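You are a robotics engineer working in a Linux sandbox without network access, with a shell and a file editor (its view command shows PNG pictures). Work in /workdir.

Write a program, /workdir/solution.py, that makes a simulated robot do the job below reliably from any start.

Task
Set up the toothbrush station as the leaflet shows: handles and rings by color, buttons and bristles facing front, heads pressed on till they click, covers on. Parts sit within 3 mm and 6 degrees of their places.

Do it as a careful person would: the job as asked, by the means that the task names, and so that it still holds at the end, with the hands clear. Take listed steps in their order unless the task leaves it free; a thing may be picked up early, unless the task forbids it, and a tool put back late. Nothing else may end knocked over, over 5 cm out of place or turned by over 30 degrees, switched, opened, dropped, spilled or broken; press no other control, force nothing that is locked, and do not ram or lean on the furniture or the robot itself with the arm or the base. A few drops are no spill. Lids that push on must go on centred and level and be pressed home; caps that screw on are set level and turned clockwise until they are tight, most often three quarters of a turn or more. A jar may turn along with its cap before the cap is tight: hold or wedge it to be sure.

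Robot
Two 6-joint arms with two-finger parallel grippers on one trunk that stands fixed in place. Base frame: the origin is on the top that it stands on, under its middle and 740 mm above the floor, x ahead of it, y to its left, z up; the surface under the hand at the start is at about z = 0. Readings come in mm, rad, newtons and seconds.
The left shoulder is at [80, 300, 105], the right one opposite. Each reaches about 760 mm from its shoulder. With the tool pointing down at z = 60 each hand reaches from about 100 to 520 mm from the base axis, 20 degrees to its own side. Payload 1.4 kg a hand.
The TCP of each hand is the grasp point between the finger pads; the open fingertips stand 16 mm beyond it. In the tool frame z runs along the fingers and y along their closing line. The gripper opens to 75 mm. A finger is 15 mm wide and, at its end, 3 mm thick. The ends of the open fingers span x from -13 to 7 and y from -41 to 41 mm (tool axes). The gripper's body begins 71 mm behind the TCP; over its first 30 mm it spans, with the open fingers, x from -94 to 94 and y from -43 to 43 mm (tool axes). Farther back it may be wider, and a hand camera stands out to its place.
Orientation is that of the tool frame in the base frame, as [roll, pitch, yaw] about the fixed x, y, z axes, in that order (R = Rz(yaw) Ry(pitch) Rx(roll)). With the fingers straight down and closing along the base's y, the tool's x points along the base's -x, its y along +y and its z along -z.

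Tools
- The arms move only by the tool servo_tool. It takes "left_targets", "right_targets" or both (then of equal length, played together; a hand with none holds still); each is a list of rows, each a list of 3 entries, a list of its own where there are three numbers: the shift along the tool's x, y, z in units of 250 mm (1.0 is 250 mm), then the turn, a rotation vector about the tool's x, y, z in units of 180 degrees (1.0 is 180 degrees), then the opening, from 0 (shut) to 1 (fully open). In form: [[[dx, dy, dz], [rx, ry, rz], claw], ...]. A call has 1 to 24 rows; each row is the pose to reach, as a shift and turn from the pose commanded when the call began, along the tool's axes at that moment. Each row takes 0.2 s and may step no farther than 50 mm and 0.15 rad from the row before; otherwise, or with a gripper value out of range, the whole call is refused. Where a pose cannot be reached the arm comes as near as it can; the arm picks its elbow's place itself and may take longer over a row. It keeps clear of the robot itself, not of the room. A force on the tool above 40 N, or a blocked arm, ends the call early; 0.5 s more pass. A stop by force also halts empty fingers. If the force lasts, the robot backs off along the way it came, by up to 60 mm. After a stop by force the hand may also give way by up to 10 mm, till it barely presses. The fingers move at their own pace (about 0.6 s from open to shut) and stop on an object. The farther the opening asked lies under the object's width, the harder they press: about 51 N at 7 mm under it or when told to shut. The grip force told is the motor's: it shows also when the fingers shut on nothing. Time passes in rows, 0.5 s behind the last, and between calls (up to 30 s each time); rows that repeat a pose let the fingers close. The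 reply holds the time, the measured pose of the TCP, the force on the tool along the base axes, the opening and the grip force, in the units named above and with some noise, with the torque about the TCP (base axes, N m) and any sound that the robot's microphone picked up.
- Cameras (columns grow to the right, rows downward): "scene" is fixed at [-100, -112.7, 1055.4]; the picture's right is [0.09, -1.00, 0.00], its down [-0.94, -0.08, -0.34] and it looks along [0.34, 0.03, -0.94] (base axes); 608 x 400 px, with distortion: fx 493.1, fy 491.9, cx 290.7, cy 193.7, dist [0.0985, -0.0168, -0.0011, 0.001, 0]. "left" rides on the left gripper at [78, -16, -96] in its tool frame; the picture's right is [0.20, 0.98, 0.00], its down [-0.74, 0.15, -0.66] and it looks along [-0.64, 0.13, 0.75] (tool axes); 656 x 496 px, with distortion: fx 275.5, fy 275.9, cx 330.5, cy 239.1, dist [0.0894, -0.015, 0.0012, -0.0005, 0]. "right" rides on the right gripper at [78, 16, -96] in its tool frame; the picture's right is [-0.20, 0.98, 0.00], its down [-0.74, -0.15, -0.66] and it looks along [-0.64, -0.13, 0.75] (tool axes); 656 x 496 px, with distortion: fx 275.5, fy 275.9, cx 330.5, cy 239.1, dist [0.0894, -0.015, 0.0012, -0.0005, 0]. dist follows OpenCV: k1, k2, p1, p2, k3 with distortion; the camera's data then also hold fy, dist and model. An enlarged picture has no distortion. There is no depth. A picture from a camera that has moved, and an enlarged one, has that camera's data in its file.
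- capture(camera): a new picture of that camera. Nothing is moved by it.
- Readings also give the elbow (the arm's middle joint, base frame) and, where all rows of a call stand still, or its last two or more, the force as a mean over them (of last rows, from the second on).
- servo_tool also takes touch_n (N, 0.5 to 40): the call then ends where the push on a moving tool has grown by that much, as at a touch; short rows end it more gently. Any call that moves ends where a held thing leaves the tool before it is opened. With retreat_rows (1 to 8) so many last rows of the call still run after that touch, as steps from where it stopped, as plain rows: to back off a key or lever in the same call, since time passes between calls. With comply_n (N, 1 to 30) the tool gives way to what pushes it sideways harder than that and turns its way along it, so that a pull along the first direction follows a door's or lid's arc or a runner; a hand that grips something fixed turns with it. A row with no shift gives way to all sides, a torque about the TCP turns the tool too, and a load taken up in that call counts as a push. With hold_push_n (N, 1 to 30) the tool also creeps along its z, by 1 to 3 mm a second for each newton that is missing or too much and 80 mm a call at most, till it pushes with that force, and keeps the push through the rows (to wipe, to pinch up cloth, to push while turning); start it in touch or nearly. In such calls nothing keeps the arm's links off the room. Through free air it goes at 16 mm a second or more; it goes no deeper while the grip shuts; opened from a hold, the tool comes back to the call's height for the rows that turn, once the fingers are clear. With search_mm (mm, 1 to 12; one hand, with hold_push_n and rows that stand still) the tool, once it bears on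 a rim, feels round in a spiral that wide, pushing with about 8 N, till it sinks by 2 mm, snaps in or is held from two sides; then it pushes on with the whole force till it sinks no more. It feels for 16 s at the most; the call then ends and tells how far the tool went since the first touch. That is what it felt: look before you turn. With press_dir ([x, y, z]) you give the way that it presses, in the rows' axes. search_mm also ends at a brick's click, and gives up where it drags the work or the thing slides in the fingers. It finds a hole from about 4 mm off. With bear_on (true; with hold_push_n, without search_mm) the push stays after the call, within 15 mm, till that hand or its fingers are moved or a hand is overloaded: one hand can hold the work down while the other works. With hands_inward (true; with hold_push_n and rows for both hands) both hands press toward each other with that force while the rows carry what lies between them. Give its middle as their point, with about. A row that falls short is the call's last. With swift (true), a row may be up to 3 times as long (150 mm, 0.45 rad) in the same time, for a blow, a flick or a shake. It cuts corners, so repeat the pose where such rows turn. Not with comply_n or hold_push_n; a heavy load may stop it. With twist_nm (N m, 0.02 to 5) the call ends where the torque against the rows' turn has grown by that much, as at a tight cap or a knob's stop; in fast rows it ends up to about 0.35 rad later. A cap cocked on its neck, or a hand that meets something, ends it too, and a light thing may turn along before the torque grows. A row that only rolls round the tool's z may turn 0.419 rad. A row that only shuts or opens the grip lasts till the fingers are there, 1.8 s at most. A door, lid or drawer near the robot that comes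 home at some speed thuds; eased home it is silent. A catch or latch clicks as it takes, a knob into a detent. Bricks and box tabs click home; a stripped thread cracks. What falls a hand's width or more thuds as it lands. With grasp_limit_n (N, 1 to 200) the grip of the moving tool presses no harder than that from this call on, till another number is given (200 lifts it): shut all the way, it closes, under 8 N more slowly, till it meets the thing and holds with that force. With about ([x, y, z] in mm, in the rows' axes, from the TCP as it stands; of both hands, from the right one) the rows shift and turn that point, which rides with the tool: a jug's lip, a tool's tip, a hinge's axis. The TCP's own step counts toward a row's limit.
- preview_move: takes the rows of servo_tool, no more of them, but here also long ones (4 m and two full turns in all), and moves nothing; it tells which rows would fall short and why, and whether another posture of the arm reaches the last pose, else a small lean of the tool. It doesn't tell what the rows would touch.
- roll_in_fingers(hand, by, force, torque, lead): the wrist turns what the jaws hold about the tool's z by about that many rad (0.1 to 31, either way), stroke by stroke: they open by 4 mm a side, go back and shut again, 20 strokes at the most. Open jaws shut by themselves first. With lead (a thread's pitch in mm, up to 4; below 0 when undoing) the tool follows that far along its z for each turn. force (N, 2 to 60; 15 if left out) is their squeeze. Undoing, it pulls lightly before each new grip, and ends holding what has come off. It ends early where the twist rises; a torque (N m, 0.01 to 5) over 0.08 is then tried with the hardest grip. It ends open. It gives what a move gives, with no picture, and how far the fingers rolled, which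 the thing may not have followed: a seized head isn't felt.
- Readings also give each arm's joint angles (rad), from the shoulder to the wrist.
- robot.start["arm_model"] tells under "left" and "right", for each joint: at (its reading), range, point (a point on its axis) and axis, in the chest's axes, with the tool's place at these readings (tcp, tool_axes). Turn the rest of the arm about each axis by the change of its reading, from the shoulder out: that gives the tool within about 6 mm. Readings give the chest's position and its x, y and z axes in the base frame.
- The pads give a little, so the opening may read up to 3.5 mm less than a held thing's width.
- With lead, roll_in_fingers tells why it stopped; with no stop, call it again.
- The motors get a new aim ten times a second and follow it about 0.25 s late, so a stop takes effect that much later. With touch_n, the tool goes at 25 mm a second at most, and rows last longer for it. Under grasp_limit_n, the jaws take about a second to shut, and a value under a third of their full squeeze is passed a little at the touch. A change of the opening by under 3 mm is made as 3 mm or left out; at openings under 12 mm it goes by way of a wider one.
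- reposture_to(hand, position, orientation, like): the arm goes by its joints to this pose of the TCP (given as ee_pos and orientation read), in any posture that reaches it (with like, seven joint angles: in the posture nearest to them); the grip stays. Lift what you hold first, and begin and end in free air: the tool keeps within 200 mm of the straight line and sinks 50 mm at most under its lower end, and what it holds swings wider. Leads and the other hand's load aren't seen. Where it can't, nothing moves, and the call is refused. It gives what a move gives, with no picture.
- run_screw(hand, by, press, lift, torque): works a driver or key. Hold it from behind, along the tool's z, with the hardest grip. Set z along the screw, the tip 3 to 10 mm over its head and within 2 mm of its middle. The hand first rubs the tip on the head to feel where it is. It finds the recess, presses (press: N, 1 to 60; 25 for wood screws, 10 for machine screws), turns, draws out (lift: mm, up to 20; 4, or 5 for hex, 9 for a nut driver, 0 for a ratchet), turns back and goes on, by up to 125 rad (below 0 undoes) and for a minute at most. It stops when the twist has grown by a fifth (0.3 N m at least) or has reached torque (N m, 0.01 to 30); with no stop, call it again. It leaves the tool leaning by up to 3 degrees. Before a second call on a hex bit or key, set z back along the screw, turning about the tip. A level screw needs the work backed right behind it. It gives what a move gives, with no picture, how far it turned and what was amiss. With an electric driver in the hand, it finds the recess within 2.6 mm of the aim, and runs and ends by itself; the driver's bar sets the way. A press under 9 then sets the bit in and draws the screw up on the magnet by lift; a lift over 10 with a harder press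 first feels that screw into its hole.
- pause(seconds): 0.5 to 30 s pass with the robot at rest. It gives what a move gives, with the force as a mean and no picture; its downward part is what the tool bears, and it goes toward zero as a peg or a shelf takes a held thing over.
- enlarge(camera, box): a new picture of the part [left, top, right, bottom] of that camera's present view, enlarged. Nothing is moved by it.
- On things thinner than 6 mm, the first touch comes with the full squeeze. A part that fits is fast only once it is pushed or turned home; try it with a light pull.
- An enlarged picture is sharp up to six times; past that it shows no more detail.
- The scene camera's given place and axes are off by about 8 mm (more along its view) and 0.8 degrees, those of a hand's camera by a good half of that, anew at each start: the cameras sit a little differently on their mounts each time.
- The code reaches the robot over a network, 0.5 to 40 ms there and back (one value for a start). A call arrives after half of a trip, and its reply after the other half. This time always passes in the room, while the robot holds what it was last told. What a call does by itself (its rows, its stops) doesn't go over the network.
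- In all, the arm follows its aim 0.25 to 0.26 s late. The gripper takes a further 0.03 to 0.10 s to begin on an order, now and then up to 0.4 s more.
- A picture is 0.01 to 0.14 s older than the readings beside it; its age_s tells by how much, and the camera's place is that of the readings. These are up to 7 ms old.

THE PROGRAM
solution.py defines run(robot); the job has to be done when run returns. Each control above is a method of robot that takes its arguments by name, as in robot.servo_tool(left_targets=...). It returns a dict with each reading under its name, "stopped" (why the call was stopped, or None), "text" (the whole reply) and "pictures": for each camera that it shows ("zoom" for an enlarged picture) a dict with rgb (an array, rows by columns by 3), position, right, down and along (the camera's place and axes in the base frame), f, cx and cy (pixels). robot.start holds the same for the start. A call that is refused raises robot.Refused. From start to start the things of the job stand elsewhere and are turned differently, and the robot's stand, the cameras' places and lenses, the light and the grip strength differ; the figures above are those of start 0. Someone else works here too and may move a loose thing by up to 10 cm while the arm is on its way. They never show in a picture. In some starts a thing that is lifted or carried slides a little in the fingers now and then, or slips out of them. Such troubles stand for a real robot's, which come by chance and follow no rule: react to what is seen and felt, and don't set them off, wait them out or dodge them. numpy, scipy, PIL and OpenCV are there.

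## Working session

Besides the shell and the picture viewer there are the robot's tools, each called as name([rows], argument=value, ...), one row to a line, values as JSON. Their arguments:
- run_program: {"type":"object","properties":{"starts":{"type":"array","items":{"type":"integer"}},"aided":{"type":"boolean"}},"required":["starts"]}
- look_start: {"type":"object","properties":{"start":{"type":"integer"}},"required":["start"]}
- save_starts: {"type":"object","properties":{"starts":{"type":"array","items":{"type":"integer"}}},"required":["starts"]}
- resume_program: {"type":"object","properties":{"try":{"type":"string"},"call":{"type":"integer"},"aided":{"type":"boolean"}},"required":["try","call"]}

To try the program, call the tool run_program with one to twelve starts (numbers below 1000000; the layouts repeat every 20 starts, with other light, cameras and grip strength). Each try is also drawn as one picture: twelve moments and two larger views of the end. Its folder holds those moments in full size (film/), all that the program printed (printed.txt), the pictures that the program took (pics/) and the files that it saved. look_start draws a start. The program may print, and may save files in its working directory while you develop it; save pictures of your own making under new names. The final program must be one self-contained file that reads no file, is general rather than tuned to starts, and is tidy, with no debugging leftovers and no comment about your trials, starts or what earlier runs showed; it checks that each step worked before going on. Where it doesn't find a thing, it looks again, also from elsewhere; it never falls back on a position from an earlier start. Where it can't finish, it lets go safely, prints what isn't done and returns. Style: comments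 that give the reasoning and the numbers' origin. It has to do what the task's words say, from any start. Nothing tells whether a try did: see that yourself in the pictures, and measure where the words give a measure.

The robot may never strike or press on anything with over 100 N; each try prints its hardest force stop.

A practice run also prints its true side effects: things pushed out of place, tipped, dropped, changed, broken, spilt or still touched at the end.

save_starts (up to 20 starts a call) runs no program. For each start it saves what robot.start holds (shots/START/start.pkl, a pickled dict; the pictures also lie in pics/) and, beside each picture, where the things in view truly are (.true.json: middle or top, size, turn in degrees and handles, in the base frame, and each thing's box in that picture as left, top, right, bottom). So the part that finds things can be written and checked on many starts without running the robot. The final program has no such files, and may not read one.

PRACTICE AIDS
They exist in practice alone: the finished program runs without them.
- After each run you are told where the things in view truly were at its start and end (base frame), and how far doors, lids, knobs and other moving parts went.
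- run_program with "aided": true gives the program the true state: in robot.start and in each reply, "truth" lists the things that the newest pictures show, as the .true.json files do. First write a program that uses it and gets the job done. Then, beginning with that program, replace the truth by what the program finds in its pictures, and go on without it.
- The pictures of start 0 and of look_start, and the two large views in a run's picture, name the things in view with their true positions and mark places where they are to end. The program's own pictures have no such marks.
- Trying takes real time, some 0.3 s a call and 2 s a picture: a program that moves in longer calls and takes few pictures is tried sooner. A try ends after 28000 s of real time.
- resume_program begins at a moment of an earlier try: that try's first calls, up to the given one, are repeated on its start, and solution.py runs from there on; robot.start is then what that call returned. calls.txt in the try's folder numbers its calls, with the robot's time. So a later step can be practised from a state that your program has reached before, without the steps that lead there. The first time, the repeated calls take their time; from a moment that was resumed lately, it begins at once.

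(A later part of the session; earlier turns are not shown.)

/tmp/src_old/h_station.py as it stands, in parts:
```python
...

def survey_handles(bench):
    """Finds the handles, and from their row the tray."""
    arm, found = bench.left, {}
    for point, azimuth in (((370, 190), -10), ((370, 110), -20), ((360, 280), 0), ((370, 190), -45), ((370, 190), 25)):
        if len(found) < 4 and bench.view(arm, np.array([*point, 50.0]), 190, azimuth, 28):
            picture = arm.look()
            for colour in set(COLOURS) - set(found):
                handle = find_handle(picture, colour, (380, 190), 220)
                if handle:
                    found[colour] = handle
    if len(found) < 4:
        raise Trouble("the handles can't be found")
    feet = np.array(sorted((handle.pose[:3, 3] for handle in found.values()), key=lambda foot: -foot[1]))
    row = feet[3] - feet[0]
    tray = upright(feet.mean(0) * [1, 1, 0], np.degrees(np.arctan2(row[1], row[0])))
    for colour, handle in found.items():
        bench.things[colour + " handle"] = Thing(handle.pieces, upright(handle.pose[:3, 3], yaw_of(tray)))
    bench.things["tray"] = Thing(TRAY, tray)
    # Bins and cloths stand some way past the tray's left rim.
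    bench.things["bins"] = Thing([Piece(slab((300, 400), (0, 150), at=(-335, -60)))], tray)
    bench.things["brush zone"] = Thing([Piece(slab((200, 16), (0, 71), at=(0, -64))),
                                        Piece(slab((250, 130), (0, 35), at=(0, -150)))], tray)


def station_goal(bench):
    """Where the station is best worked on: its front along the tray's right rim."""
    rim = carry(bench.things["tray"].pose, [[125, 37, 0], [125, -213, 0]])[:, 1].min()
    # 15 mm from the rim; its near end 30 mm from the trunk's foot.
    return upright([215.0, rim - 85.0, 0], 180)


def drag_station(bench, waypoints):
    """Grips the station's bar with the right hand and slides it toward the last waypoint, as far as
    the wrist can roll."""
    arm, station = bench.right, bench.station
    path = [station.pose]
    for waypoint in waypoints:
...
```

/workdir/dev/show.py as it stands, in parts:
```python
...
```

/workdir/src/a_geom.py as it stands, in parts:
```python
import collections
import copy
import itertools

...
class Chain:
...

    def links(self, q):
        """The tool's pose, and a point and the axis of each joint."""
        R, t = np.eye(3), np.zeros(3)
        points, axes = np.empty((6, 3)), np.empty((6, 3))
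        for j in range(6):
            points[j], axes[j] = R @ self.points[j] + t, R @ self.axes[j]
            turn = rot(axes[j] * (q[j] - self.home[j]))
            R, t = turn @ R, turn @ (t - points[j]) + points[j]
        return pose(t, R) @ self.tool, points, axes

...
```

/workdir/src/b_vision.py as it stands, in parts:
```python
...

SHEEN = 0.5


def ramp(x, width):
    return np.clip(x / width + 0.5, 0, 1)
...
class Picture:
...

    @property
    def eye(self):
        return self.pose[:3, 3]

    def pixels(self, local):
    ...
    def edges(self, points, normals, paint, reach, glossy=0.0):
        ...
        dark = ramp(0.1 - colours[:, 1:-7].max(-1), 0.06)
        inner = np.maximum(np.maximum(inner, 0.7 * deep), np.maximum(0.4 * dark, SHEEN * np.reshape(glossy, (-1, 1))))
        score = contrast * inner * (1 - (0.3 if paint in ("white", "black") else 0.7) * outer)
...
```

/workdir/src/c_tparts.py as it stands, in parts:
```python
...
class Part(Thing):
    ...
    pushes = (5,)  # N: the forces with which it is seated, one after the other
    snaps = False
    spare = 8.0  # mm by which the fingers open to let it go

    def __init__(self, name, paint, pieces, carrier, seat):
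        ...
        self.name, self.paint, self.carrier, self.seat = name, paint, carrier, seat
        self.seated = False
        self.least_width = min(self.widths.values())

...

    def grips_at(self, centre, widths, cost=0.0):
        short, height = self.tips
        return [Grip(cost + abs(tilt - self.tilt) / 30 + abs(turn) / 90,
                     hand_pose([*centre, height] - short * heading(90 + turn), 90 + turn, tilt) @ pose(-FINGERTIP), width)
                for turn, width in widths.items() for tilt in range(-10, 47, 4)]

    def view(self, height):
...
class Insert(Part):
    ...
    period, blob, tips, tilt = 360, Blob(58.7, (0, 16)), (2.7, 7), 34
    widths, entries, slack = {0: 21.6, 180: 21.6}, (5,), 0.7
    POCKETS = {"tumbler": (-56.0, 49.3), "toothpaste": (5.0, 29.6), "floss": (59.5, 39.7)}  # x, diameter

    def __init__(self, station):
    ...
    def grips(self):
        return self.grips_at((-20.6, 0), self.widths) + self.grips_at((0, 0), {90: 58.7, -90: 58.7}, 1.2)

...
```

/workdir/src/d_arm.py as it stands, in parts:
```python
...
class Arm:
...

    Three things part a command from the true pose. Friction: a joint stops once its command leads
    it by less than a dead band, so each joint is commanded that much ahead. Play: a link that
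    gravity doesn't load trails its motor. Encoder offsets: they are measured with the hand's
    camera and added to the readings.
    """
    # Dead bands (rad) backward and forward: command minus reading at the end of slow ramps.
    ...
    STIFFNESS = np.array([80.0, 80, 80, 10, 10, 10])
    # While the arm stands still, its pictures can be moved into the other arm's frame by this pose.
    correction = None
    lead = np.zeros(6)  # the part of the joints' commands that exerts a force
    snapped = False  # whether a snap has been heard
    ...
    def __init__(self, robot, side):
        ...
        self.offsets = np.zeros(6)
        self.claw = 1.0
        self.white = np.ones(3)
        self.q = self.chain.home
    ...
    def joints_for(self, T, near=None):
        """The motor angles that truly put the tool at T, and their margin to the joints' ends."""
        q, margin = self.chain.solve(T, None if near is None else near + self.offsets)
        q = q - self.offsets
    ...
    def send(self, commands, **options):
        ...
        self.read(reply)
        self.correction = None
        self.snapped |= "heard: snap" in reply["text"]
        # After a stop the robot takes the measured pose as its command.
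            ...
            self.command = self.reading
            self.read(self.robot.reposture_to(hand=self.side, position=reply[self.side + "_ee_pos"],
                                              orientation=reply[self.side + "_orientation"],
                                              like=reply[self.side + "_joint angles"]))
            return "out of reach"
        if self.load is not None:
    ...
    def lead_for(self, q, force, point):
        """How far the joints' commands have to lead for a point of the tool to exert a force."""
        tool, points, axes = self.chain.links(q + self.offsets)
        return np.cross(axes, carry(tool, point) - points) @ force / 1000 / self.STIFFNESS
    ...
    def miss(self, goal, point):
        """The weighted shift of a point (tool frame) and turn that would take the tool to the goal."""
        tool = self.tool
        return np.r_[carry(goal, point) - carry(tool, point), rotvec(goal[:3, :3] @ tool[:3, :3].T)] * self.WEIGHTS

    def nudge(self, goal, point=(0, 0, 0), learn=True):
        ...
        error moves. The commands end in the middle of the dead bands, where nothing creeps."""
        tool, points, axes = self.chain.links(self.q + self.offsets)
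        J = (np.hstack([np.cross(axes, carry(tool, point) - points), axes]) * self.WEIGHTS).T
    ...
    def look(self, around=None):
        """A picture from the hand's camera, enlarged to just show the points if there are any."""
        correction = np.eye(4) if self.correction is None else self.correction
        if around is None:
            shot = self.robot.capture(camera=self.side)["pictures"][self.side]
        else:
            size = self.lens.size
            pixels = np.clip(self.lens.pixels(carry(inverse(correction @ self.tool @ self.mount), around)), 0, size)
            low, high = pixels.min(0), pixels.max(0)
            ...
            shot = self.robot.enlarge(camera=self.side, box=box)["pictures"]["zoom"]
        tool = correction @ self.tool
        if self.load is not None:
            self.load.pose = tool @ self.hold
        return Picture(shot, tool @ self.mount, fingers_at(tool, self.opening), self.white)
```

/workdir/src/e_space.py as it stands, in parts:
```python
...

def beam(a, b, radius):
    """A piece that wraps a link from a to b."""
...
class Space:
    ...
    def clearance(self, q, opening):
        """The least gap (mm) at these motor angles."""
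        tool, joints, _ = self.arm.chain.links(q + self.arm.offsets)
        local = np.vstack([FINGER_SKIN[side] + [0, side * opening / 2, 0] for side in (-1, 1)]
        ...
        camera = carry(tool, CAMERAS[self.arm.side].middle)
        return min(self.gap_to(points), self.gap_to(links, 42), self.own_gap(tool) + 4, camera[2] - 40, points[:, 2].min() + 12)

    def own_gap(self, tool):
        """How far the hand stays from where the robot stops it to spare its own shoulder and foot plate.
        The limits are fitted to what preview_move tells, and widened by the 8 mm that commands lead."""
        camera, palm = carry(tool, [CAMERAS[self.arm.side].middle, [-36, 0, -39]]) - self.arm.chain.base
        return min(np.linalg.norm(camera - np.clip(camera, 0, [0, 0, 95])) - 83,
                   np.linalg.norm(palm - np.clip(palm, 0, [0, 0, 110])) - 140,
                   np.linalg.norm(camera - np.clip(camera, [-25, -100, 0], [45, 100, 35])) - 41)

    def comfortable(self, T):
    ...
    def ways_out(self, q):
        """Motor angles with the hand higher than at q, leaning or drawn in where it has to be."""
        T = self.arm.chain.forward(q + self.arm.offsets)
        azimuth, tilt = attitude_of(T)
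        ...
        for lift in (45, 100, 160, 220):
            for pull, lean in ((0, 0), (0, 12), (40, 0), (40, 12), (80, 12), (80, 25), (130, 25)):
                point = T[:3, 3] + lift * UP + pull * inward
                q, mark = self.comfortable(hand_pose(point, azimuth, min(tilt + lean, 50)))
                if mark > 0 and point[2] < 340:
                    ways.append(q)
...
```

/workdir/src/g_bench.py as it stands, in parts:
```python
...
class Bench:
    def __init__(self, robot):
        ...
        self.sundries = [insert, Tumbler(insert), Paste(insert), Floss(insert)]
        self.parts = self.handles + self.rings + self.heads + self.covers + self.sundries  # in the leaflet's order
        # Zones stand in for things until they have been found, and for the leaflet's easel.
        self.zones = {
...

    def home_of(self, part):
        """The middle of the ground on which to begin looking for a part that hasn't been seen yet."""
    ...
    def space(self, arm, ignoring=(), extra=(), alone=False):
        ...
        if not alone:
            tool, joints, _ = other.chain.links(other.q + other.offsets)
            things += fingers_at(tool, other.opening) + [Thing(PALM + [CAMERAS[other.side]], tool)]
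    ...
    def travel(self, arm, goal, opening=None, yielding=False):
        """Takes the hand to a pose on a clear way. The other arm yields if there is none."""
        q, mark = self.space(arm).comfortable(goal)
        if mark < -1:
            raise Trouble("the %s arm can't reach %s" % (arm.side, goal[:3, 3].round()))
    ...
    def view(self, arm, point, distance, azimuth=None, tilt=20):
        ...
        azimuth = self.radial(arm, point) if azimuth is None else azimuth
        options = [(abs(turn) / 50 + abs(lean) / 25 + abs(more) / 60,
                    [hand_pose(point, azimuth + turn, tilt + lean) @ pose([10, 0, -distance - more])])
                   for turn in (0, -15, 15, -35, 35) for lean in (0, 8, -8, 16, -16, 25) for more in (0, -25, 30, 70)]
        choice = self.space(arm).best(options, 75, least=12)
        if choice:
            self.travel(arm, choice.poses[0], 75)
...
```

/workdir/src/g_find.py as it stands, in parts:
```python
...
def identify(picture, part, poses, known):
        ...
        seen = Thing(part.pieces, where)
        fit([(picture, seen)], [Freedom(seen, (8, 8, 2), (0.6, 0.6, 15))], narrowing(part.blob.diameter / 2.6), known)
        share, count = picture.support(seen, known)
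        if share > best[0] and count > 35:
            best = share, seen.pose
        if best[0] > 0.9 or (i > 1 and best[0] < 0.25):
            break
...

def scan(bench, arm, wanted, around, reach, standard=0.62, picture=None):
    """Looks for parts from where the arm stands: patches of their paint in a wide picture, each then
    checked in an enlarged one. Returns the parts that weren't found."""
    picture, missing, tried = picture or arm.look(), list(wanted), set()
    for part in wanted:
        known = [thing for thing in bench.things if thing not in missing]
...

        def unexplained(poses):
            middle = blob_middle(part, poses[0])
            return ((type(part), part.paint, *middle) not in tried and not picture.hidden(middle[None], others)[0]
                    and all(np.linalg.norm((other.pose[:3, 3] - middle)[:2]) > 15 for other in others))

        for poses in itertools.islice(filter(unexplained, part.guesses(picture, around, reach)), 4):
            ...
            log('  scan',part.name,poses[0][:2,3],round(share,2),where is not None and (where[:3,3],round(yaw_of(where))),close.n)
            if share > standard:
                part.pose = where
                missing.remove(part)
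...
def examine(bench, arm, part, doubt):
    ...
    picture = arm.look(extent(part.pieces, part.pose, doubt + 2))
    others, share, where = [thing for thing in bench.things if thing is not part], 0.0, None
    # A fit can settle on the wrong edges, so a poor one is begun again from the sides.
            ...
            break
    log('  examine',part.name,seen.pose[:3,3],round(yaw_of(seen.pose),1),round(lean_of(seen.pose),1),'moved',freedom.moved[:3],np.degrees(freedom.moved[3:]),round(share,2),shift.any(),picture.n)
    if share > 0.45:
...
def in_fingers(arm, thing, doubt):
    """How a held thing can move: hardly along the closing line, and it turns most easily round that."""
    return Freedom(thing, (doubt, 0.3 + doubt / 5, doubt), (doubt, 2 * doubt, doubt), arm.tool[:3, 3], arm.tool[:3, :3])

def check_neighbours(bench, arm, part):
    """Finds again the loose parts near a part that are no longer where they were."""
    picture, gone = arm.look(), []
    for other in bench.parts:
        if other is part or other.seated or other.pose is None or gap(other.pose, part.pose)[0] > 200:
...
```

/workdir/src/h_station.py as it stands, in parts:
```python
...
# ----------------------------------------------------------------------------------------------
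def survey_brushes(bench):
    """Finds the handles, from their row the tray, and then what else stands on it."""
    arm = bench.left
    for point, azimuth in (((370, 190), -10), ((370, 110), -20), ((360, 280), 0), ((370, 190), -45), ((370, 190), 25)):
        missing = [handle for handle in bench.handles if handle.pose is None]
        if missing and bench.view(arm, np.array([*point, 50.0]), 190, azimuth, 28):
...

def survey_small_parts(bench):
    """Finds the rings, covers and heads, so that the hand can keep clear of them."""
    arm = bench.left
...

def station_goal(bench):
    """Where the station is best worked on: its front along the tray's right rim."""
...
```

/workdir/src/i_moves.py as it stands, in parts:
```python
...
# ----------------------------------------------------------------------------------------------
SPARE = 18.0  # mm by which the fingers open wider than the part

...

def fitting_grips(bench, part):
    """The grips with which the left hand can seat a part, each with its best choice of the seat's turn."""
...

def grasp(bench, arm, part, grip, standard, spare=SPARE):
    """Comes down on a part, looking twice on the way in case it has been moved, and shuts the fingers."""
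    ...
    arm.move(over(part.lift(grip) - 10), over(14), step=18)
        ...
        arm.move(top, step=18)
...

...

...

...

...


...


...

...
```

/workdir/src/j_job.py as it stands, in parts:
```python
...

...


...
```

```bash
cd /workdir; python3 dev/part.py 28 8 setup 0 16; python3 dev/show.py 28 8 4 390 14-34
```

```text
 scan blue handle [392. 168.] 0.59 (([395.27,169.79,2.75]),-91) 22
 scan blue handle [376. 172.] 0.53 (([388.53,168.43,5.21]),-96) 23
 scan blue handle [438. 156.] 0.48 (([413.66,163.84,2.8]),-14) 24
 scan blue handle [468. 150.] 0.39 (([456.5 ,151.72,2.89]),-121) 25
 scan pink handle [396. 282.] 0.51 (([402.4 ,284.95,4.04]),-93) 26
 scan pink handle [462. 300.] 0.32 (([458.19,298.08,3.49]),-80) 27
 scan pink handle [332. 398.] 0.07 (([336.01,402.88,4.64]),-13) 28
 scan green handle [390. 110.] 0.48 (([389.1 ,110.68,3.66]),-96) 29
 scan green handle [428. 92.] 0.53 (([409.98,102.15,2.02]),-26) 30
 scan orange handle [396. 224.] 0.6 (([398.42,225.31,3.28]),-96) 31
 scan orange handle [458. 228.] 0.29 (([436.05,226.21,2.14]),-29) 32
 scan orange handle [486. 226.] 0.42 (([478.25,224.8 ,3.47]),-134) 33
 scan orange handle [576. 104.] 0.28 (([586.26,102.41,5.96]),-119) 34
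 scan blue handle [400. 166.] 0.66 (([402.75,164.89,3.39]),-96) 37
 scan pink handle [410. 284.] 0.39 (([425.56,291.51,5.57]),-155) 38
 scan pink handle [496. 332.] 0.21 (([479.47,321.35,1.51]),-76) 39
[15, 17, 19, 21, 22, 23, 24, 25, 26, 27, 28, 29, 30, 31, 32, 33, 34]
```

```bash
cd /workdir; cat > dev/t.py <<'E'
exec(open('/workdir/dev/env.py').read())
from plot import *
ims=[cv2.resize(overlay(load(28,8,21),[]),(520,393),interpolation=cv2.INTER_AREA)[::-1,::-1].copy()]
for n,c,v,y in ((22,'blue',[395.27,169.79,2.75],-91),(26,'pink',[402.4,284.95,4.04],-93)):
    p=load(28,8,n); seen=Thing(Handle(c,None).pieces,upright(v,y)); print(p.white,p.support(seen))
    fit([(p,seen)],[Freedom(seen,8,(3,3,10))],(9,6,4,2.5,1.5,.8,.6)); print(seen.pose[:3,3],lean_of(seen.pose),p.support(seen))
    ims.append(cv2.resize(overlay(p,[seen]),(520,393),interpolation=cv2.INTER_AREA)[::-1,::-1].copy())
grid(ims,3)
E
python3 dev/t.py
```

```text
[1.01 1.   1.01] (0.18206336462277184, 180)
[398.71 169.96  -1.69] 2.399180233275888 (0.7135808805136677, 177)
[1.01 1.   1.01] (0.2784055096733911, 183)
[401.93 287.18  -1.75] 4.751004645967564 (0.8216149927745315, 182)
```

View /workdir/v/a.png

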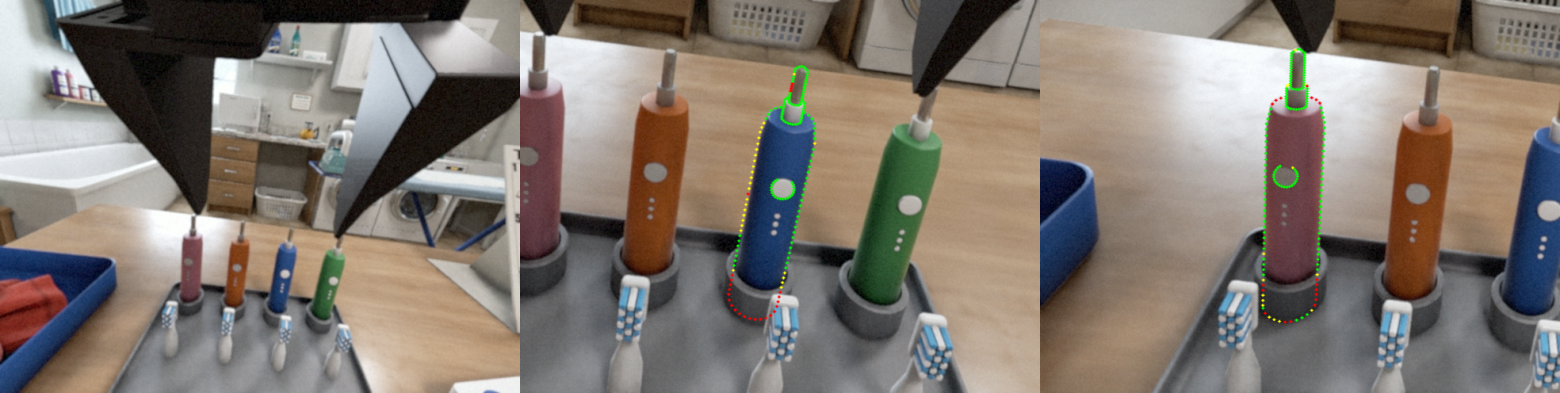

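```bash
cd /workdir; cat > dev/t.py <<'E'
exec(open('/workdir/dev/env.py').read())
from plot import *
ims=[]
print(looks(28,8)[:14])
for n in (15,17,19,21):
    p=load(28,8,n); st=find_station(p)
    print(n,p.side,p.tool[:3,3],np.round(attitude_of(p.tool)),[p.support(Thing(f.pieces,f.pose))[0] for f in []],None if st is None else (st[:3,3],yaw_of(st),lean_of(st)),[(t['centre'],t['yaw']) for t in p.truth if 'station' in t['name']], (inverse(p.tool)@p.pose)[:3,3])
    h=p.hand; p.hand=[]
    ims.append(cv2.resize(overlay(p,h+([Thing(STATION,st)] if st is not None else [])),(520,393),interpolation=cv2.INTER_AREA)[::-1,::-1].copy())
grid(ims[:3],3)
E
python3 dev/t.py
```

```text
[3, 5, 7, 9, 11, 15, 17, 19, 21, 22, 23, 24, 25, 26]
15 left [303.08 -77.01 192.04] [-57.  24.] [] (array([ 282.21, -145.77,   14.85]), np.float64(-79.40944488964078), np.float64(1.879788721213493)) [([293.0, -147.0, 18.0], -76.0)] [ 78.72 -15.68 -97.34]
17 left [331.93 -48.55 177.4 ] [-88.  26.] [] (array([ 297.36, -142.12,   -0.37]), np.float64(-79.50220445439831), np.float64(0.5716718070047677)) [([293.0, -147.0, 18.0], -76.0)] [ 76.39 -11.3  -83.31]
19 left [265.66 -88.91 160.22] [-32.  30.] [] (array([ 300.12, -142.36,    4.31]), np.float64(-78.22124610692272), np.float64(0.5221035623364562)) [([293.0, -147.0, 18.0], -76.0)] [ 76.41 -11.28 -83.33]
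21 left [271.92 208.29 217.55] [-10.  29.] [] None [([293.0, -147.0, 18.0], -76.0)] [ 76.41 -11.51 -83.42]
```

View /workdir/v/a.png

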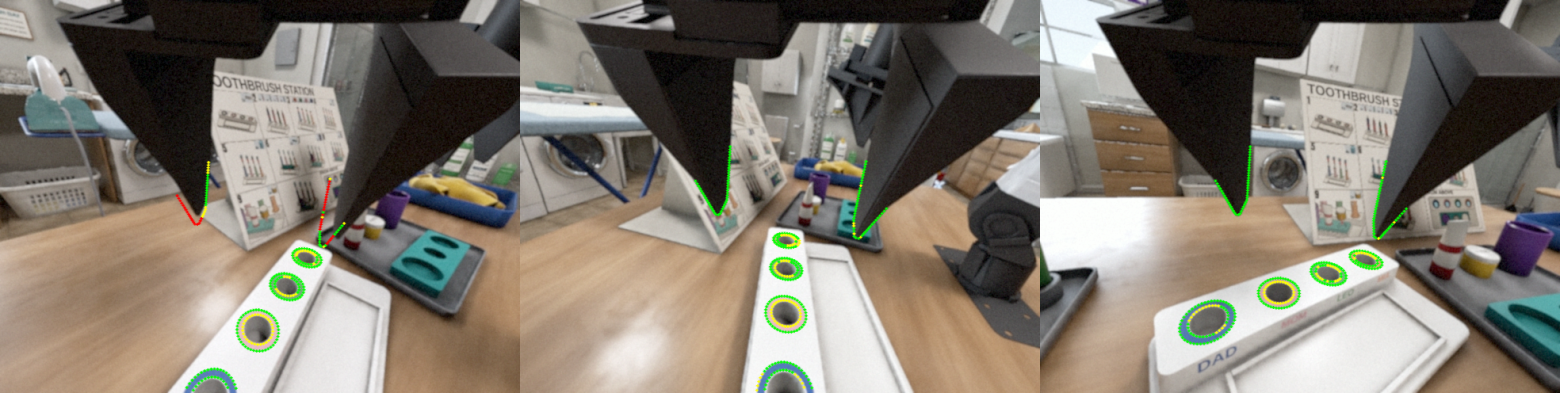

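```bash
cd /workdir; python3 - <<'E'
exec(open('/workdir/dev/env.py').read())
b=ckpt('028_start13/p13'); p=load(28,13,786); print(p.eye,p.tool[:3,3],attitude_of(p.tool),b.left.chain.base)
for u,v in ((1040,331),(1110,308),(1180,293),(1250,310),(1322,322),(1355,338),(1373,390)):
    px=np.array([655-(u-1040)*656/520,495-v*496/393])
    xy=cv2.undistortPoints(px[None,None],np.array([[p.focal[0],0,p.middle[0]],[0,p.focal[1],p.middle[1]],[0,0,1]]),np.array(p.lens))[0,0]
    d=p.pose[:3,:3]@unit(np.r_[xy,1]); line=p.eye+np.arange(0,300,2)[:,None]*d-b.left.chain.base
    print([round(np.linalg.norm(line-np.clip(line,0,[0,0,h]),axis=1).min()) for h in (80,100,120)], p.eye+d*(-p.eye[2]/d[2]))
E
```

```text
[ 78.83 275.32 197.14] [176.25 258.27 116.47] (np.float64(-19.70641661187233), np.float64(10.161930522949671)) [ 60.  299.9   0. ]
[82, 68, 56] [183.21 452.83   0.  ]
[80, 67, 56] [193.77 412.46   0.  ]
[77, 67, 56] [198.66 360.48   0.  ]
[70, 61, 54] [174.2  297.68   0.  ]
[74, 66, 58] [156.67 237.3    0.  ]
[76, 68, 60] [142.21 213.7    0.  ]
[68, 62, 55] [111.39 212.56   0.  ]
```

```bash
cd /workdir; cat > /tmp/ed.py <<'E'
def edit(path,*pairs):
    s=open('/workdir/'+path).read()
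    for a,b in zip(pairs[::2],pairs[1::2]):
        assert s.count(a)==1,(path,s.count(a),a[:70])
        s=s.replace(a,b)
    open('/workdir/'+path,'w').write(s)
def between(path,a,b,new):
    s=open('/workdir/'+path).read(); i=s.index(a); j=s.index(b,i) if b else len(s)
    open('/workdir/'+path,'w').write(s[:i]+new+s[j:])
E
cp /tmp/ed.py dev/ed.py; git init -q . 2>/dev/null; printf 'runs\nshots\nv\nstart*\n*.png\n__pycache__\n' > .gitignore; git add -A >/dev/null 2>&1; git commit -qm ctx5 2>&1 | tail -1
python3 - <<'E'
exec(open('/workdir/dev/ed.py').read())
edit('src/b_vision.py','SHEEN = 0.5\n\n\n','','SHEEN * np.reshape','0.5 * np.reshape')
edit('src/d_arm.py',
'''    Three things part a command from the true pose. Friction: a joint stops once its command leads
    it by less than a dead band, so each joint is commanded that much ahead. Play: a link that
    gravity doesn't load trails its motor. Encoder offsets: they are measured with the hand's
    camera and added to the readings.
''','''    Four things part a command from the true pose. Friction: a joint stops once its command leads
    it by less than a dead band, so each joint is commanded that much ahead. Play: a link that
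    gravity doesn't load trails its motor. Encoder offsets: they are measured with the hand's
    camera and added to the readings. What is left, up to 12 mm, changes with the posture: a
    correction for it is found from the things in view, and holds till the arm travels on.
''',
'''    # While the arm stands still, its pictures can be moved into the other arm's frame by this pose.
    correction = None
''','''    correction = np.eye(4)
    posted = False  # whether its camera watches the other hand's work
''',
'''        self.claw = 1.0
''','''        self.shunned = []  # poses at which a grasp has failed
        self.claw = 1.0
''',
'''    @property
    def tool(self):
        return self.chain.forward(self.q + self.offsets)
''','''    def links(self, q):
        """The tool's true pose at these motor angles, and a point and the axis of each joint."""
        tool, points, axes = self.chain.links(q + self.offsets)
        return self.correction @ tool, carry(self.correction, points), axes

    @property
    def tool(self):
        return self.links(self.q)[0]
''',
'self.chain.solve(T, None if near','self.chain.solve(inverse(self.correction) @ T, None if near',
'''        self.correction = None
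        self.snapped''','''        self.posted = False
        self.snapped''',
'''exert a force."""
        tool, points, axes = self.chain.links(q + self.offsets)''','''exert a force."""
        tool, points, axes = self.links(q)''',
'tool, points, axes = self.chain.links(self.q + self.offsets)','tool, points, axes = self.links(self.q)',
'''        correction = np.eye(4) if self.correction is None else self.correction
''','''        tool = self.tool
''',
'inverse(correction @ self.tool @ self.mount)','inverse(tool @ self.mount)',
'''        tool = correction @ self.tool
        if self.load is not None:
            self.load.pose = tool @ self.hold
        return Picture(shot, tool @ self.mount, fingers_at(tool, self.opening), self.white)
''','''        return Picture(shot, tool @ self.mount, fingers_at(tool, self.opening), self.white)

    def correct(self, picture):
        """Takes over where a fit has put the picture that it has just taken."""
        self.correction = picture.pose @ inverse(self.tool @ self.mount) @ self.correction
        if self.load is not None:
            self.load.pose = self.tool @ self.hold
''')
edit('src/e_space.py',
'''def beam(a''','''def off_axis(points, height):
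    """How far points are from the z axis between 0 and a height."""
    return np.linalg.norm(points - np.clip(points, 0, [0, 0, height]), axis=-1)


def beam(a''',
'tool, joints, _ = self.arm.chain.links(q + self.arm.offsets)','tool, joints, _ = self.arm.links(q)',
'''        return min(self.gap_to(points), self.gap_to(links, 42), self.own_gap(tool) + 4, camera[2] - 40, points[:, 2].min() + 12)

    def own_gap(self, tool):''','''        return min(self.gap_to(points), self.gap_to(links, 42), self.own_gap(q) + 4, camera[2] - 40,
                   points[:, 2].min() + 12)

    def own_gap(self, q):''',
'''        camera, palm = carry(tool, [CAMERAS[self.arm.side].middle, [-36, 0, -39]]) - self.arm.chain.base
        return min(np.linalg.norm(camera - np.clip(camera, 0, [0, 0, 95])) - 83,
                   np.linalg.norm(palm - np.clip(palm, 0, [0, 0, 110])) - 140,
                   np.linalg.norm(camera - np.clip(camera, [-25, -100, 0], [45, 100, 35])) - 41)
''','''        chain = self.arm.chain
        camera, palm = carry(chain.forward(q), [CAMERAS[self.arm.side].middle, [-36, 0, -39]]) - chain.base
        return min(off_axis(camera, 95) - 83, off_axis(palm, 110) - 140,
                   np.linalg.norm(camera - np.clip(camera, [-25, -100, 0], [45, 100, 35])) - 41)

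    def blindness(self, T, point):
        """From 0 to 1.5: how much the things, or the arm's shoulder, hide a point from the camera at a pose."""
        line = np.linspace(point, carry(T, self.arm.mount[:3, 3]), 14)[1:]
        return np.clip(1 - min(self.gap_to(line), off_axis(line - self.arm.chain.base, 120).min() - 56) / 10, 0, 1.5)
''',
'T = self.arm.chain.forward(q + self.arm.offsets)','T = self.arm.links(q)[0]',
'for pull, lean in ((0, 0), (0, 12), (40, 0), (40, 12), (80, 12), (80, 25), (130, 25)):','for pull, lean in ((0, 0), (0, 12), (40, 0), (40, 12), (80, 12), (80, 25), (130, 25), (-40, 25), (-60, 40)):',
'''                if mark > 0 and point[2] < 340:''','''                if mark > 0 and point[2] < 340 and self.own_gap(q) > 0:''')
edit('src/g_bench.py',
'other.chain.links(other.q + other.offsets)','other.links(other.q)',
'''        q, mark = self.space(arm).comfortable(goal)
''','''        arm.correction = np.eye(4)
        q, mark = self.space(arm).comfortable(goal)
''',
'''        options = [(abs(turn) / 50 + abs(lean) / 25 + abs(more) / 60,
                    [hand_pose(point, azimuth + turn, tilt + lean) @ pose([10, 0, -distance - more])])
                   for turn in (0, -15, 15, -35, 35) for lean in (0, 8, -8, 16, -16, 25) for more in (0, -25, 30, 70)]
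        choice = self.space(arm).best(options, 75, least=12)
''','''        space, options = self.space(arm), []
        for turn, lean, more in itertools.product((0, -15, 15, -35, 35, -65, 65), (0, 8, -8, 16, -16, 25, -25),
                                                  (0, -25, 30, 70, -50)):
            T = hand_pose(point, azimuth + turn, tilt + lean) @ pose([10, 0, -distance - more])
            options.append((abs(turn) / 50 + abs(lean) / 25 + abs(more) / 60 + 2 * space.shouldered(T, point), [T]))
        choice = space.best(options, 75, least=12)
''')
edit('src/e_space.py',
'''    def blindness(self, T, point):
        """From 0 to 1.5: how much the things, or the arm's shoulder, hide a point from the camera at a pose."""
        line = np.linspace(point, carry(T, self.arm.mount[:3, 3]), 14)[1:]
        return np.clip(1 - min(self.gap_to(line), off_axis(line - self.arm.chain.base, 120).min() - 56) / 10, 0, 1.5)
''','''    def sight_line(self, T, point):
        return np.linspace(point, carry(T, self.arm.mount[:3, 3]), 14)[1:]

    def shouldered(self, T, point):
        """From 0 to 1: how nearly the arm's shoulder, 56 mm in radius, hides a point from the camera at a pose."""
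        return np.clip((80 - off_axis(self.sight_line(T, point) - self.arm.chain.base, 120).min()) / 24, 0, 1)

    def blindness(self, T, point):
        """From 0 to 1.5: how much the things or the shoulder hide a point from the camera at a pose."""
        return np.clip(1 - self.gap_to(self.sight_line(T, point)) / 10, 1.5 * self.shouldered(T, point) ** 2, 1.5)
''')
E
```

```text
bash: line 198: git: command not found
```

```bash
cd /workdir; rm -rf .git .gitignore; python3 - <<'E'
exec(open('/workdir/dev/ed.py').read())
edit('src/g_find.py',
'''        fit([(picture, seen)], [Freedom(seen, (8, 8, 2), (0.6, 0.6, 15))], narrowing(part.blob.diameter / 2.6), known)
        share, count = picture.support(seen, known)
        if share > best[0] and count > 35:
            best = share, seen.pose
''','''        freedom = Freedom(seen, (8, 8, 3), (1.5, 1.5, 15), blob_middle(part, where))
        fit([(picture, seen)], [freedom], narrowing(part.blob.diameter / 2.6), known)
        share, count = picture.support(seen, known, sheen=False)
        if share > best[0] and count > 35 and lean_of(seen.pose) < 8:
            best = share, upright(seen.pose[:3, 3], yaw_of(seen.pose))
''',
'''def scan(''','''def apart(a, b):
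    """The level distance between two points."""
    return np.linalg.norm((a - b)[:2])


def look_round(bench, arm, middle, but=()):
    """Takes a wide picture and lays it on the known things round a point.

    That corrects the arm in this posture, and brings the loose things in view up to date."""
    picture, known = arm.look(), [thing for thing in bench.things if thing not in but]
    near = [thing for thing in known if thing is not arm.load and apart(thing.pose[:3, 3], middle) < 220
            and picture.support(thing, known)[1] > 25]
    loose = [thing for thing in near if thing is not bench.station and not thing.seated]
    riders = [picture] + picture.hand + [arm.load] * (arm.load is not None)
    before = [(member, member.pose) for member in loose + riders]
    fit([(picture, thing) for thing in near],
        [Freedom(riders, 7, 0.7, middle)] + [Freedom(part, (2, 2, 1), (0.5, 0.5, 2)) for part in loose],
        (11, 8, 5, 3, 2, 1), known)
    sure = [thing for thing in near if picture.support(thing, known)[0] > 0.6]
    log('  round',len(sure),'of',len(near),carry(picture.pose@inverse(before[len(loose)][1]),middle)-middle,round(np.degrees(gap(picture.pose,before[len(loose)][1])[1]),1),picture.n)
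    for member, where in before:
        if not sure or (member in loose and member not in sure):
            member.pose = where
    arm.correct(picture)
    return picture


def scan(''',
'''    picture, missing, tried = picture or arm.look(), list(wanted), set()
''','''    picture, missing, tried = picture or look_round(bench, arm, around, wanted), list(wanted), set()
''',
'''        def unexplained(poses):
            middle = blob_middle(part, poses[0])
            return ((type(part), part.paint, *middle) not in tried and not picture.hidden(middle[None], others)[0]
                    and all(np.linalg.norm((other.pose[:3, 3] - middle)[:2]) > 15 for other in others))
''','''        def vacant(point):
            return all(apart(other.pose[:3, 3], point) > 15 for other in others)

        def unexplained(poses):
            middle = blob_middle(part, poses[0])
            return ((type(part), part.paint, *middle) not in tried and vacant(middle)
                    and not picture.hidden(middle[None], others)[0])
''',
'if share > standard:\n                part.pose = where','if share > standard and vacant(where[:3, 3]):\n                part.pose = where',
'''    picture, gone = arm.look(), []
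''','''    picture, gone = look_round(bench, arm, part.pose[:3, 3]), []
''',
'''    return Freedom(thing, (doubt, 0.3 + doubt / 5, doubt), (doubt, 2 * doubt, doubt), arm.tool[:3, 3], arm.tool[:3, :3])''',
'''    return Freedom(thing, (doubt, 0.3 + doubt / 5, doubt), (doubt / 2, doubt, doubt / 2),
                   arm.tool[:3, 3], arm.tool[:3, :3])''',
"log('  examine',part.name,seen.pose[:3,3],round(yaw_of(seen.pose),1),round(lean_of(seen.pose),1),'moved',freedom.moved[:3],np.degrees(freedom.moved[3:]),round(share,2),shift.any(),picture.n)",
"log('  examine',part.name,where[:3,3],round(yaw_of(where),1),round(lean_of(where),1),'moved',where[:3,3]-part.pose[:3,3],np.degrees(rotvec(where[:3,:3]@part.pose[:3,:3].T)),round(share,2),shift.any(),picture.n)",
"others, share, where = [thing for thing in bench.things if thing is not part], 0.0, None","others, share, where = [thing for thing in bench.things if thing is not part], 0.0, part.pose")
between('src/h_station.py','def survey_brushes','def station_goal','''def survey_handles(bench):
    """Finds the handles, and from their row the tray."""
    arm = bench.left
    for handle in bench.handles:
        handle.pose = None
    for point, azimuth in (((370, 190), -10), ((370, 110), -20), ((360, 280), 0), ((370, 190), -45), ((370, 190), 25)):
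        missing = [handle for handle in bench.handles if handle.pose is None]
        if missing and bench.view(arm, np.array([*point, 50.0]), 190, azimuth, 28):
            scan(bench, arm, missing, np.array([380.0, 190, 0]), 220)
    feet = [handle.pose[:3, 3] for handle in bench.handles if handle.pose is not None]
    if len(feet) < 4:
        raise Trouble("the handles can't be found")
    feet = np.array(sorted(feet, key=lambda foot: -foot[1]))
    row = feet[3] - feet[0]
    tray = bench.tray.pose = upright(feet.mean(0) * [1, 1, 0], np.degrees(np.arctan2(row[1], row[0])))
    # Bins and cloths stand some way past the tray's left rim.
    bench.zones["bins"] = Thing([Piece(slab((300, 400), (0, 150), at=(-335, -60)))], tray)
    bench.zones["brushes"] = Thing([Piece(slab((220, 28), (0, 146))), Piece(slab((200, 16), (0, 71), at=(0, -64))),
                                    Piece(slab((250, 130), (0, 35), at=(0, -150)))], tray)


def survey(bench, arm, parts, zone_name, views):
    """Finds parts, so that the hands can keep clear of them, and drops the zone that stood in for them.

    Each view is a point, the hand's distance from it, and its turn from the shoulder's azimuth."""
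    for point, distance, turn in views:
        missing = [part for part in parts if part.pose is None]
        if missing and bench.view(arm, point, distance, bench.radial(arm, point) + turn, 15):
            scan(bench, arm, missing, bench.home_of(missing[0]), 210)
    for part in parts:
        if part.pose is None:
            search(bench, part, 0.55)
    del bench.zones[zone_name]


''')
edit('src/h_station.py',
'''    survey_brushes(bench)
    bench.park(left)
    place_station(bench)
    survey_sundries(bench)
''','''    survey_handles(bench)
    bench.park(left)
    place_station(bench)
    survey(bench, right, bench.sundries, "sundries",
           [(SUNDRIES_GROUND + [*shift, 30], 165, turn) for shift, turn in
            (((15, 20), 0), ((15, -80), 0), ((-60, 70), -35), ((40, -20), 35), ((-50, -90), 25), ((0, 110), -35))])
''',
'''    survey_small_parts(bench)
''','''    survey_handles(bench)  # again, now that the arm is known better
    survey(bench, left, bench.rings + bench.covers + bench.heads, "brushes",
           [(carry(bench.tray.pose, [*place, 20]), 140, turn) for place, turn in
            (((0, -115), 15), ((0, -30), 15), ((-50, -170), -30), ((50, -170), 40), ((-70, -90), 20), ((70, -90), 0))])
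''')
edit('src/c_tparts.py',
'''    def grips_at(self, centre, widths, cost=0.0):
        short, height = self.tips
        return [Grip(cost + abs(tilt - self.tilt) / 30 + abs(turn) / 90,
                     hand_pose([*centre, height] - short * heading(90 + turn), 90 + turn, tilt) @ pose(-FINGERTIP), width)
                for turn, width in widths.items() for tilt in range(-10, 47, 4)]
''','''    def grips_at(self, centre, widths, cost=0.0, least_tilt=-26):
        grips = []
        for (turn, width), tilt in itertools.product(widths.items(), range(least_tilt, 47, 4)):
            # Leaning back, as near the arm's own foot, the far corner of the 12 mm wide tips is the lowest.
            short, height = self.tips + max(-np.sin(np.radians(tilt)), 0) * np.array([10, 12])
            tips = hand_pose([*centre, height] - short * heading(90 + turn), 90 + turn, tilt)
            grips.append(Grip(cost + abs(tilt - self.tilt) / 30 + abs(turn) / 90, tips @ pose(-FINGERTIP), width))
        return grips
''',
'self.grips_at((-20.6, 0), self.widths) +','self.grips_at((-20.6, 0), self.widths, least_tilt=14) +')
between('src/i_moves.py','SPARE = 18.0','def fitting_grips','''SPARE = 10.0  # mm by which the fingers open wider than the part, at the least


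def best_turn(space, part, where, grip, rise, facing, spare=SPARE):
    """The best way to have a grip on a part at a pose, or at one that looks the same, and rise mm over it."""
    options = []
    for alike in part.alike(where):
        T = alike @ grip.pose
        azimuth = attitude_of(T)[0]
        off = abs(wrap(azimuth - facing))
        if off < 125:
            failures = sum(gap(T, failed)[0] < 25 and abs(wrap(azimuth - attitude_of(failed)[0])) < 25
                           for failed in space.arm.shunned)
            cost = off / 120 + failures + space.blindness(shifted(T, 14 * UP), carry(T, FINGERTIP))
            options.append((cost, [T, shifted(T, rise * UP)], alike))
    return space.best(options, grip.width + spare)


''')
between('src/i_moves.py','def grasp(','def take(','''def grasp(bench, arm, part, grip, standard):
    """Comes down on a part, looking twice on the way in case it has been moved, and shuts the fingers."""
    def over(height):
        return shifted(upright(part.pose[:3, 3], yaw_of(part.pose)) @ grip.pose, height * UP)

    arm.shunned.append(over(0))
    bench.travel(arm, over(part.lift(grip)), grip.width + SPARE)
    check_neighbours(bench, arm, part)
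    if examine(bench, arm, part, 7) < standard:
        raise Lost("the %s isn't where it was" % part.name)
    # The fingers open as wide as the neighbours let them.
    space, top = bench.space(arm, bench.touching(part) if engaged(part) else [part]), arm.tool
    opening = next((grip.width + spare for spare, least in ((18, 6), (14, 4), (SPARE, 1))
                    if space.best([(0, [over(0), over(20)])], grip.width + spare, least)), None)
    if opening is None:
        raise Trouble("the %s can't be reached from this side" % part.name)
    arm.move(over(part.lift(grip) - 10), step=6, opening=opening, then=[over(14)])
    if examine(bench, arm, part, 3) < standard:
        arm.move(top, step=18)
        raise Lost("the %s isn't where it was" % part.name)
    arm.move(over(0), step=7)
    arm.settle(over(0), within=0.9, tries=2)
    arm.grip(0, grasp_limit_n=part.squeeze)
    log('  gripped',round(arm.opening,1),over(0)[:3,3]-arm.tool[:3,3],attitude_of(arm.tool),opening)
    # The pads give by up to 3.5 mm.
    if not -4 < arm.opening - grip.width < 2:
        arm.grip(opening)
        arm.move(top, step=18)
        raise Lost("the fingers missed the %s" % part.name)
    arm.shunned.pop()
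    # The fingers centre it between them.
    arm.load, arm.hold = part, inverse(arm.tool) @ part.pose
    arm.hold[1, 3] = inverse(grip.pose)[1, 3]


''')
edit('src/i_moves.py',
'    arm.move(over(part.lift(grip) - 10), step=6, opening=opening, then=[over(14)])\n','    arm.move(over(part.lift(grip) - 10), over(14), step=12, opening=opening)\n',
'''    examine(bench, arm, part, 3)
    goal = where @ inverse(arm.hold)
''','''    look_round(bench, arm, where[:3, 3])
    examine(bench, arm, part, 3)
    goal = where @ inverse(arm.hold)
''',
'''    spots = [np.array([x, y, 0.0]) for x in range(215, 520, 22) for y in np.arange(row - 45, row + 400, 22)]
''','''    spots = [np.array([x, y, 0.0]) for x in range(215, 520, 22) for y in np.arange(row - 133, row + 400, 22)]
''',
'''            if others.gap_to(carry(where, points)) > 12:''','''            # The sundries' tray begins some 260 mm behind the row of brushes.
            if carry(where, points)[:, 1].min() > row - 200 and others.gap_to(carry(where, points)) > 12:''',
'''    def to_left(where):
        return next(iter(pickings(bench, bench.left, part, where)), None)
''','''    def to_left(where):
        return next(iter(pickings(bench, bench.left, part, where)), None)

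    def to_right(where):
        return next(iter(pickings(bench, bench.right, part, where)), None)
''',
'''    for hop in range(3):
''','''    hops = (bench.left, to_seat), (bench.right, to_seat), (bench.right, to_left), (bench.right, to_right)
    for hop in range(4):
''',
'''        if hop == 2 or not any(restage(bench, arm, part, onward, standard) for arm, onward in
                               ((bench.left, to_seat), (bench.right, to_seat), (bench.right, to_left))):
''','''        if hop == 3 or not any(restage(bench, arm, part, onward, standard) for arm, onward in hops):
''',
'grasp(bench, bench.left, part, grip, standard, part.spare + 4)','grasp(bench, bench.left, part, grip, standard)',
'''        return (aslant > 28 and np.linalg.norm(sight) < 360 and lens.shows(lens.project(points), 40).all()
                and not lens.hidden(cube(middle, np.array([6, 6, 12])), blockers).any())
''','''        return (aslant > 28 and np.linalg.norm(sight) < 360 and lens.shows(lens.project(points), 40).all()
                and not lens.hidden(way, []).any() and not lens.hidden(cube(middle, np.array([6, 6, 12])), blockers).any())
''',
'''    middle = points.mean(0)
    hand =''','''    middle = points.mean(0)
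    way = np.vstack([cube(point, np.array([16, 16, 8])) for point in np.linspace(*points, 4)])
    hand =''',
'''    arm.correction, under = None, underlay(bench, part)
    picture = arm.look(np.vstack([cube(middle - 20 * UP, 45), carry(part.place, part.view(0))]))
    before, freedom = picture.pose, Freedom(picture, 6, 0.5, middle)
    fit([(picture, thing) for thing in under], [freedom], narrowing(9), bench.things)
    arm.correction = picture.pose @ inverse(before)
    share = max(picture.support(thing, bench.things)[0] for thing in under)
    log('  watch',freedom.moved[:3],round(share,2),picture.n)
    return share > 0.45
''','''    under = underlay(bench, part)
    picture = arm.look(np.vstack([cube(middle - 20 * UP, 45), carry(part.place, part.view(0))]))
    fit([(picture, thing) for thing in under], [Freedom([picture] + picture.hand, 6, 0.5, middle)], narrowing(9),
        bench.things)
    arm.posted = max(picture.support(thing, bench.things)[0] for thing in under) > 0.45
    log('  watch',picture.eye-(arm.tool@arm.mount)[:3,3],round(max(picture.support(thing, bench.things)[0] for thing in under),2),picture.n)
    if arm.posted:
        arm.correct(picture)
    return arm.posted
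''',
'''    if right.correction is not None:
        pictures.append(right.look(points))
        pictures[1].hand += pictures[0].hand
        freedoms.append(Freedom(pictures[1], doubt, 0.3, middle))
    before = pictures[-1].pose
''','''    if right.posted:
        pictures.append(right.look(points))
        freedoms.append(Freedom([pictures[1]] + pictures[1].hand, doubt, 0.3, middle))
        pictures[1].hand += pictures[0].hand
''',
'''    if right.correction is not None:
        right.correction = pictures[1].pose @ inverse(before) @ right.correction
''','''    if right.posted:
        right.correct(pictures[1])
''')
E
grep -n "correction" src/*.py | grep -v "^src/d_arm"
```

```text
src/g_bench.py:79:        arm.correction = np.eye(4)
```

```bash
cd /workdir; python3 - <<'E'
exec(open('/workdir/dev/ed.py').read())
between('src/g_find.py','def look_round','def scan(','''def look_round(bench, arm, middle, but=()):
    """Takes a wide picture and lays it on the known things round a point.

    That corrects the arm in this posture, and brings the tray and the loose parts in view up to date."""
    picture, known = arm.look(), [thing for thing in bench.things if thing not in but]
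    near = [thing for thing in known if thing is not arm.load and apart(thing.pose[:3, 3], middle) < 220
            and picture.support(thing, known)[1] > 25]
    loose = [part for part in bench.parts if part in known and not part.seated and part is not arm.load]
    own = {part: Freedom(part, (2, 2, 1), (0.5, 0.5, 2)) for part in loose if part in near}
    shared = [Freedom([picture] + picture.hand + [arm.load] * (arm.load is not None), 7, 0.7, middle)]
    if bench.tray.pose is not None:
        on_tray = [part for part in loose if bench.on_tray(part.pose[:3, 3]) and part.pose[2, 3] < 10]
        shared.append(Freedom([bench.tray] + on_tray, (3, 3, 0.5), (0.01, 0.01, 0.7), middle))
    fit([(picture, thing) for thing in near], shared + list(own.values()), (11, 8, 5, 3, 2, 1), known)
    sure = [thing for thing in near if picture.support(thing, known)[0] > 0.6]
    log('  round',len(sure),'of',len(near),shared[0].moved[:3],np.degrees(shared[0].moved[3:]),shared[-1].moved[:3],round(max([np.linalg.norm(f.moved[:3]) for p,f in own.items() if p in sure],default=0),1),picture.n)
    for freedom in [own[part] for part in own if part not in sure] + ([] if sure else shared):
        freedom.move(-freedom.moved)
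    arm.correct(picture)
    return picture


''')
edit('src/g_bench.py',
'''    def home_of(self''','''    def on_tray(self, point):
        x, y, _ = carry(inverse(self.tray.pose), point)
        return abs(x) < 123 and -211 < y < 35

    def home_of(self''',
'''        self.parts = self.handles + self.rings + self.heads + self.covers + self.sundries  # in the leaflet's order
''','''        self.steps = [self.handles, self.rings, self.heads, self.covers] + [[part] for part in self.sundries]
        self.parts = sum(self.steps, [])  # in the leaflet's order
''')
edit('src/i_moves.py',
'''        x, y, _ = carry(inverse(bench.tray.pose), spot)
        floor = TRAY_FLOOR if abs(x) < 123 and -211 < y < 35 else 0.0
''','',
'where = upright(spot + floor * UP, yaw)','where = upright(spot + bench.on_tray(spot) * TRAY_FLOOR * UP, yaw)',
'''            raise Trouble("the %s can't be gripped where it stands"''','''            raise Lost("the %s can't be gripped where it stands"''',
'''    """Within 2 mm of the task's 3, and level with its place: an insert on its fence leans by 1.6 degrees or more."""
    beside, over = offset(part)
    return beside < 2.3 and over < 1.8 and lean_of(inverse(part.place) @ part.pose) < (1.3 if part.height < 20 and not part.round else 4.5)
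''','''    """The task's 3 mm, less what the measurement may be off."""
    beside, over = offset(part)
    return beside < 2.3 and over < 1.8 and lean_of(inverse(part.place) @ part.pose) < part.level
''',
'''    share = measure(bench, part, whole(part), 2, 2)[0]
    if share < 0.5:
        raise Lost("the %s has left its place" % part.name)
''','''    if measure(bench, part, whole(part), 2, 2)[0] < 0.5:
        part.pose = part.place
        if measure(bench, part, whole(part), 4, 4)[0] < 0.5:
            raise Lost("the %s has left its place" % part.name)
''')
edit('src/c_tparts.py',
'''    snaps = False
''','''    snaps = False
    level = 4.5  # degrees that it may lean on its place
''',
'''    widths, entries, slack = {0: 21.6, 180: 21.6}, (5,), 0.7
''','''    widths, entries, slack = {0: 21.6, 180: 21.6}, (5,), 0.7
    level = 1.3  # caught on the 5 mm high fence, it leans by 1.6 degrees or more
''')
edit('src/h_station.py','''            search(bench, part, 0.55)
''','''            with contextlib.suppress(Lost):  # it may show once others are out of the way
                search(bench, part, 0.55)
''')
edit('src/a_geom.py','import copy\n','import contextlib\nimport copy\n')
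edit('src/d_arm.py','''            self.read(self.robot.reposture_to(hand=self.side, position=reply[self.side + "_ee_pos"],
                                              orientation=reply[self.side + "_orientation"],
                                              like=reply[self.side + "_joint angles"]))
''','''            with contextlib.suppress(self.robot.Refused):
                self.read(self.robot.reposture_to(hand=self.side, position=reply[self.side + "_ee_pos"],
                                                  orientation=reply[self.side + "_orientation"],
                                                  like=reply[self.side + "_joint angles"]))
''')
between('src/j_job.py','def fit_part',None,'''def fit_part(bench, part):
    """Gets a part onto its place, whatever has to be done over again. Returns why it failed, or None."""
    why = None
    for attempt in range(4):
        # A part that is hard to make out in this light gets by with less support the next time.
        standard = 0.62 if attempt < 2 else 0.52
        try:
            for arm in bench.arms:
                put_aside(bench, arm)
            if part.lost:
                search(bench, part, standard)
            (regrip if engaged(part) else fetch)(bench, part, standard)
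            seat(bench, part)
            check(bench, part)
            return None
        except Trouble as trouble:
            part.lost, why = part.lost or isinstance(trouble, Lost), str(trouble)
            log('  TROUBLE',why,getattr(bench.left.robot,'n',0))
    return why


def do_step(bench, parts):
    """Does one step of the leaflet. A part that fails gets another turn after the others, which may
    have been in its way."""
    for _ in range(3):
        reasons = [fit_part(bench, part) for part in parts if not part.seated]
    if any(reasons):
        raise Trouble("; ".join(filter(None, reasons)))


def inspect(bench):
    """Looks over the finished station from its front, and marks what has since left its place."""
    arm, front = bench.left, yaw_of(bench.station.pose) + 90
    for parts, height in ((bench.covers, 170), (bench.sundries, 45)):
        middle = np.mean([part.place[:3, 3] for part in parts], axis=0) * [1, 1, 0] + height * UP
        if bench.view(arm, middle, 110, front, 40):
            look_round(bench, arm, middle)
            for part in parts:
                # From one side only, the measurement itself is up to 2 mm off.
                if examine(bench, arm, part, 3) < 0.4 or offset(part)[0] > 4.5 or offset(part)[1] > 4:
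                    part.seated, part.lost = False, True
                log('  inspect',part.name,np.round(offset(part),1),round(askew(bench,part),1),part.seated)


def clear_away(bench):
    """Leaves both hands empty and well away from the station."""
    for arm in bench.arms:
        try:
            put_aside(bench, arm)
            bench.park(arm)
        except Trouble as trouble:
            print("Couldn't clear the %s hand: %s." % (arm.side, trouble))


def run(robot):
    bench = Bench(robot)
    try:
        set_up(bench)
        for _ in range(2):
            for parts in bench.steps:
                do_step(bench, parts)
            inspect(bench)
            if all(part.seated for part in bench.parts):
                break
    except (Trouble, robot.Refused) as trouble:
        print("Stopped: %s." % trouble)
    clear_away(bench)
    undone = [part.name for part in bench.parts if not part.seated]
    print("Not done: %s." % ", ".join(undone) if undone else "The station is set up.")
''')
edit('src/c_tparts.py','self.seated = False\n','self.seated, self.lost = False, True\n')
edit('src/g_find.py','''                part.pose = where
                missing.remove(part)''','''                part.pose, part.lost = where, False
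                missing.remove(part)''')
edit('src/i_moves.py','''             and not other.seated and other.pose is not None]''','''             and not other.seated and not other.lost]''')
E
grep -n "lost" src/*.py
```

```text
src/c_tparts.py:33:        self.seated, self.lost = False, True
src/g_find.py:85:                part.pose, part.lost = where, False
src/i_moves.py:177:             and not other.seated and not other.lost]
src/j_job.py:27:            if part.lost:
src/j_job.py:34:            part.lost, why = part.lost or isinstance(trouble, Lost), str(trouble)
src/j_job.py:58:                    part.seated, part.lost = False, True
```

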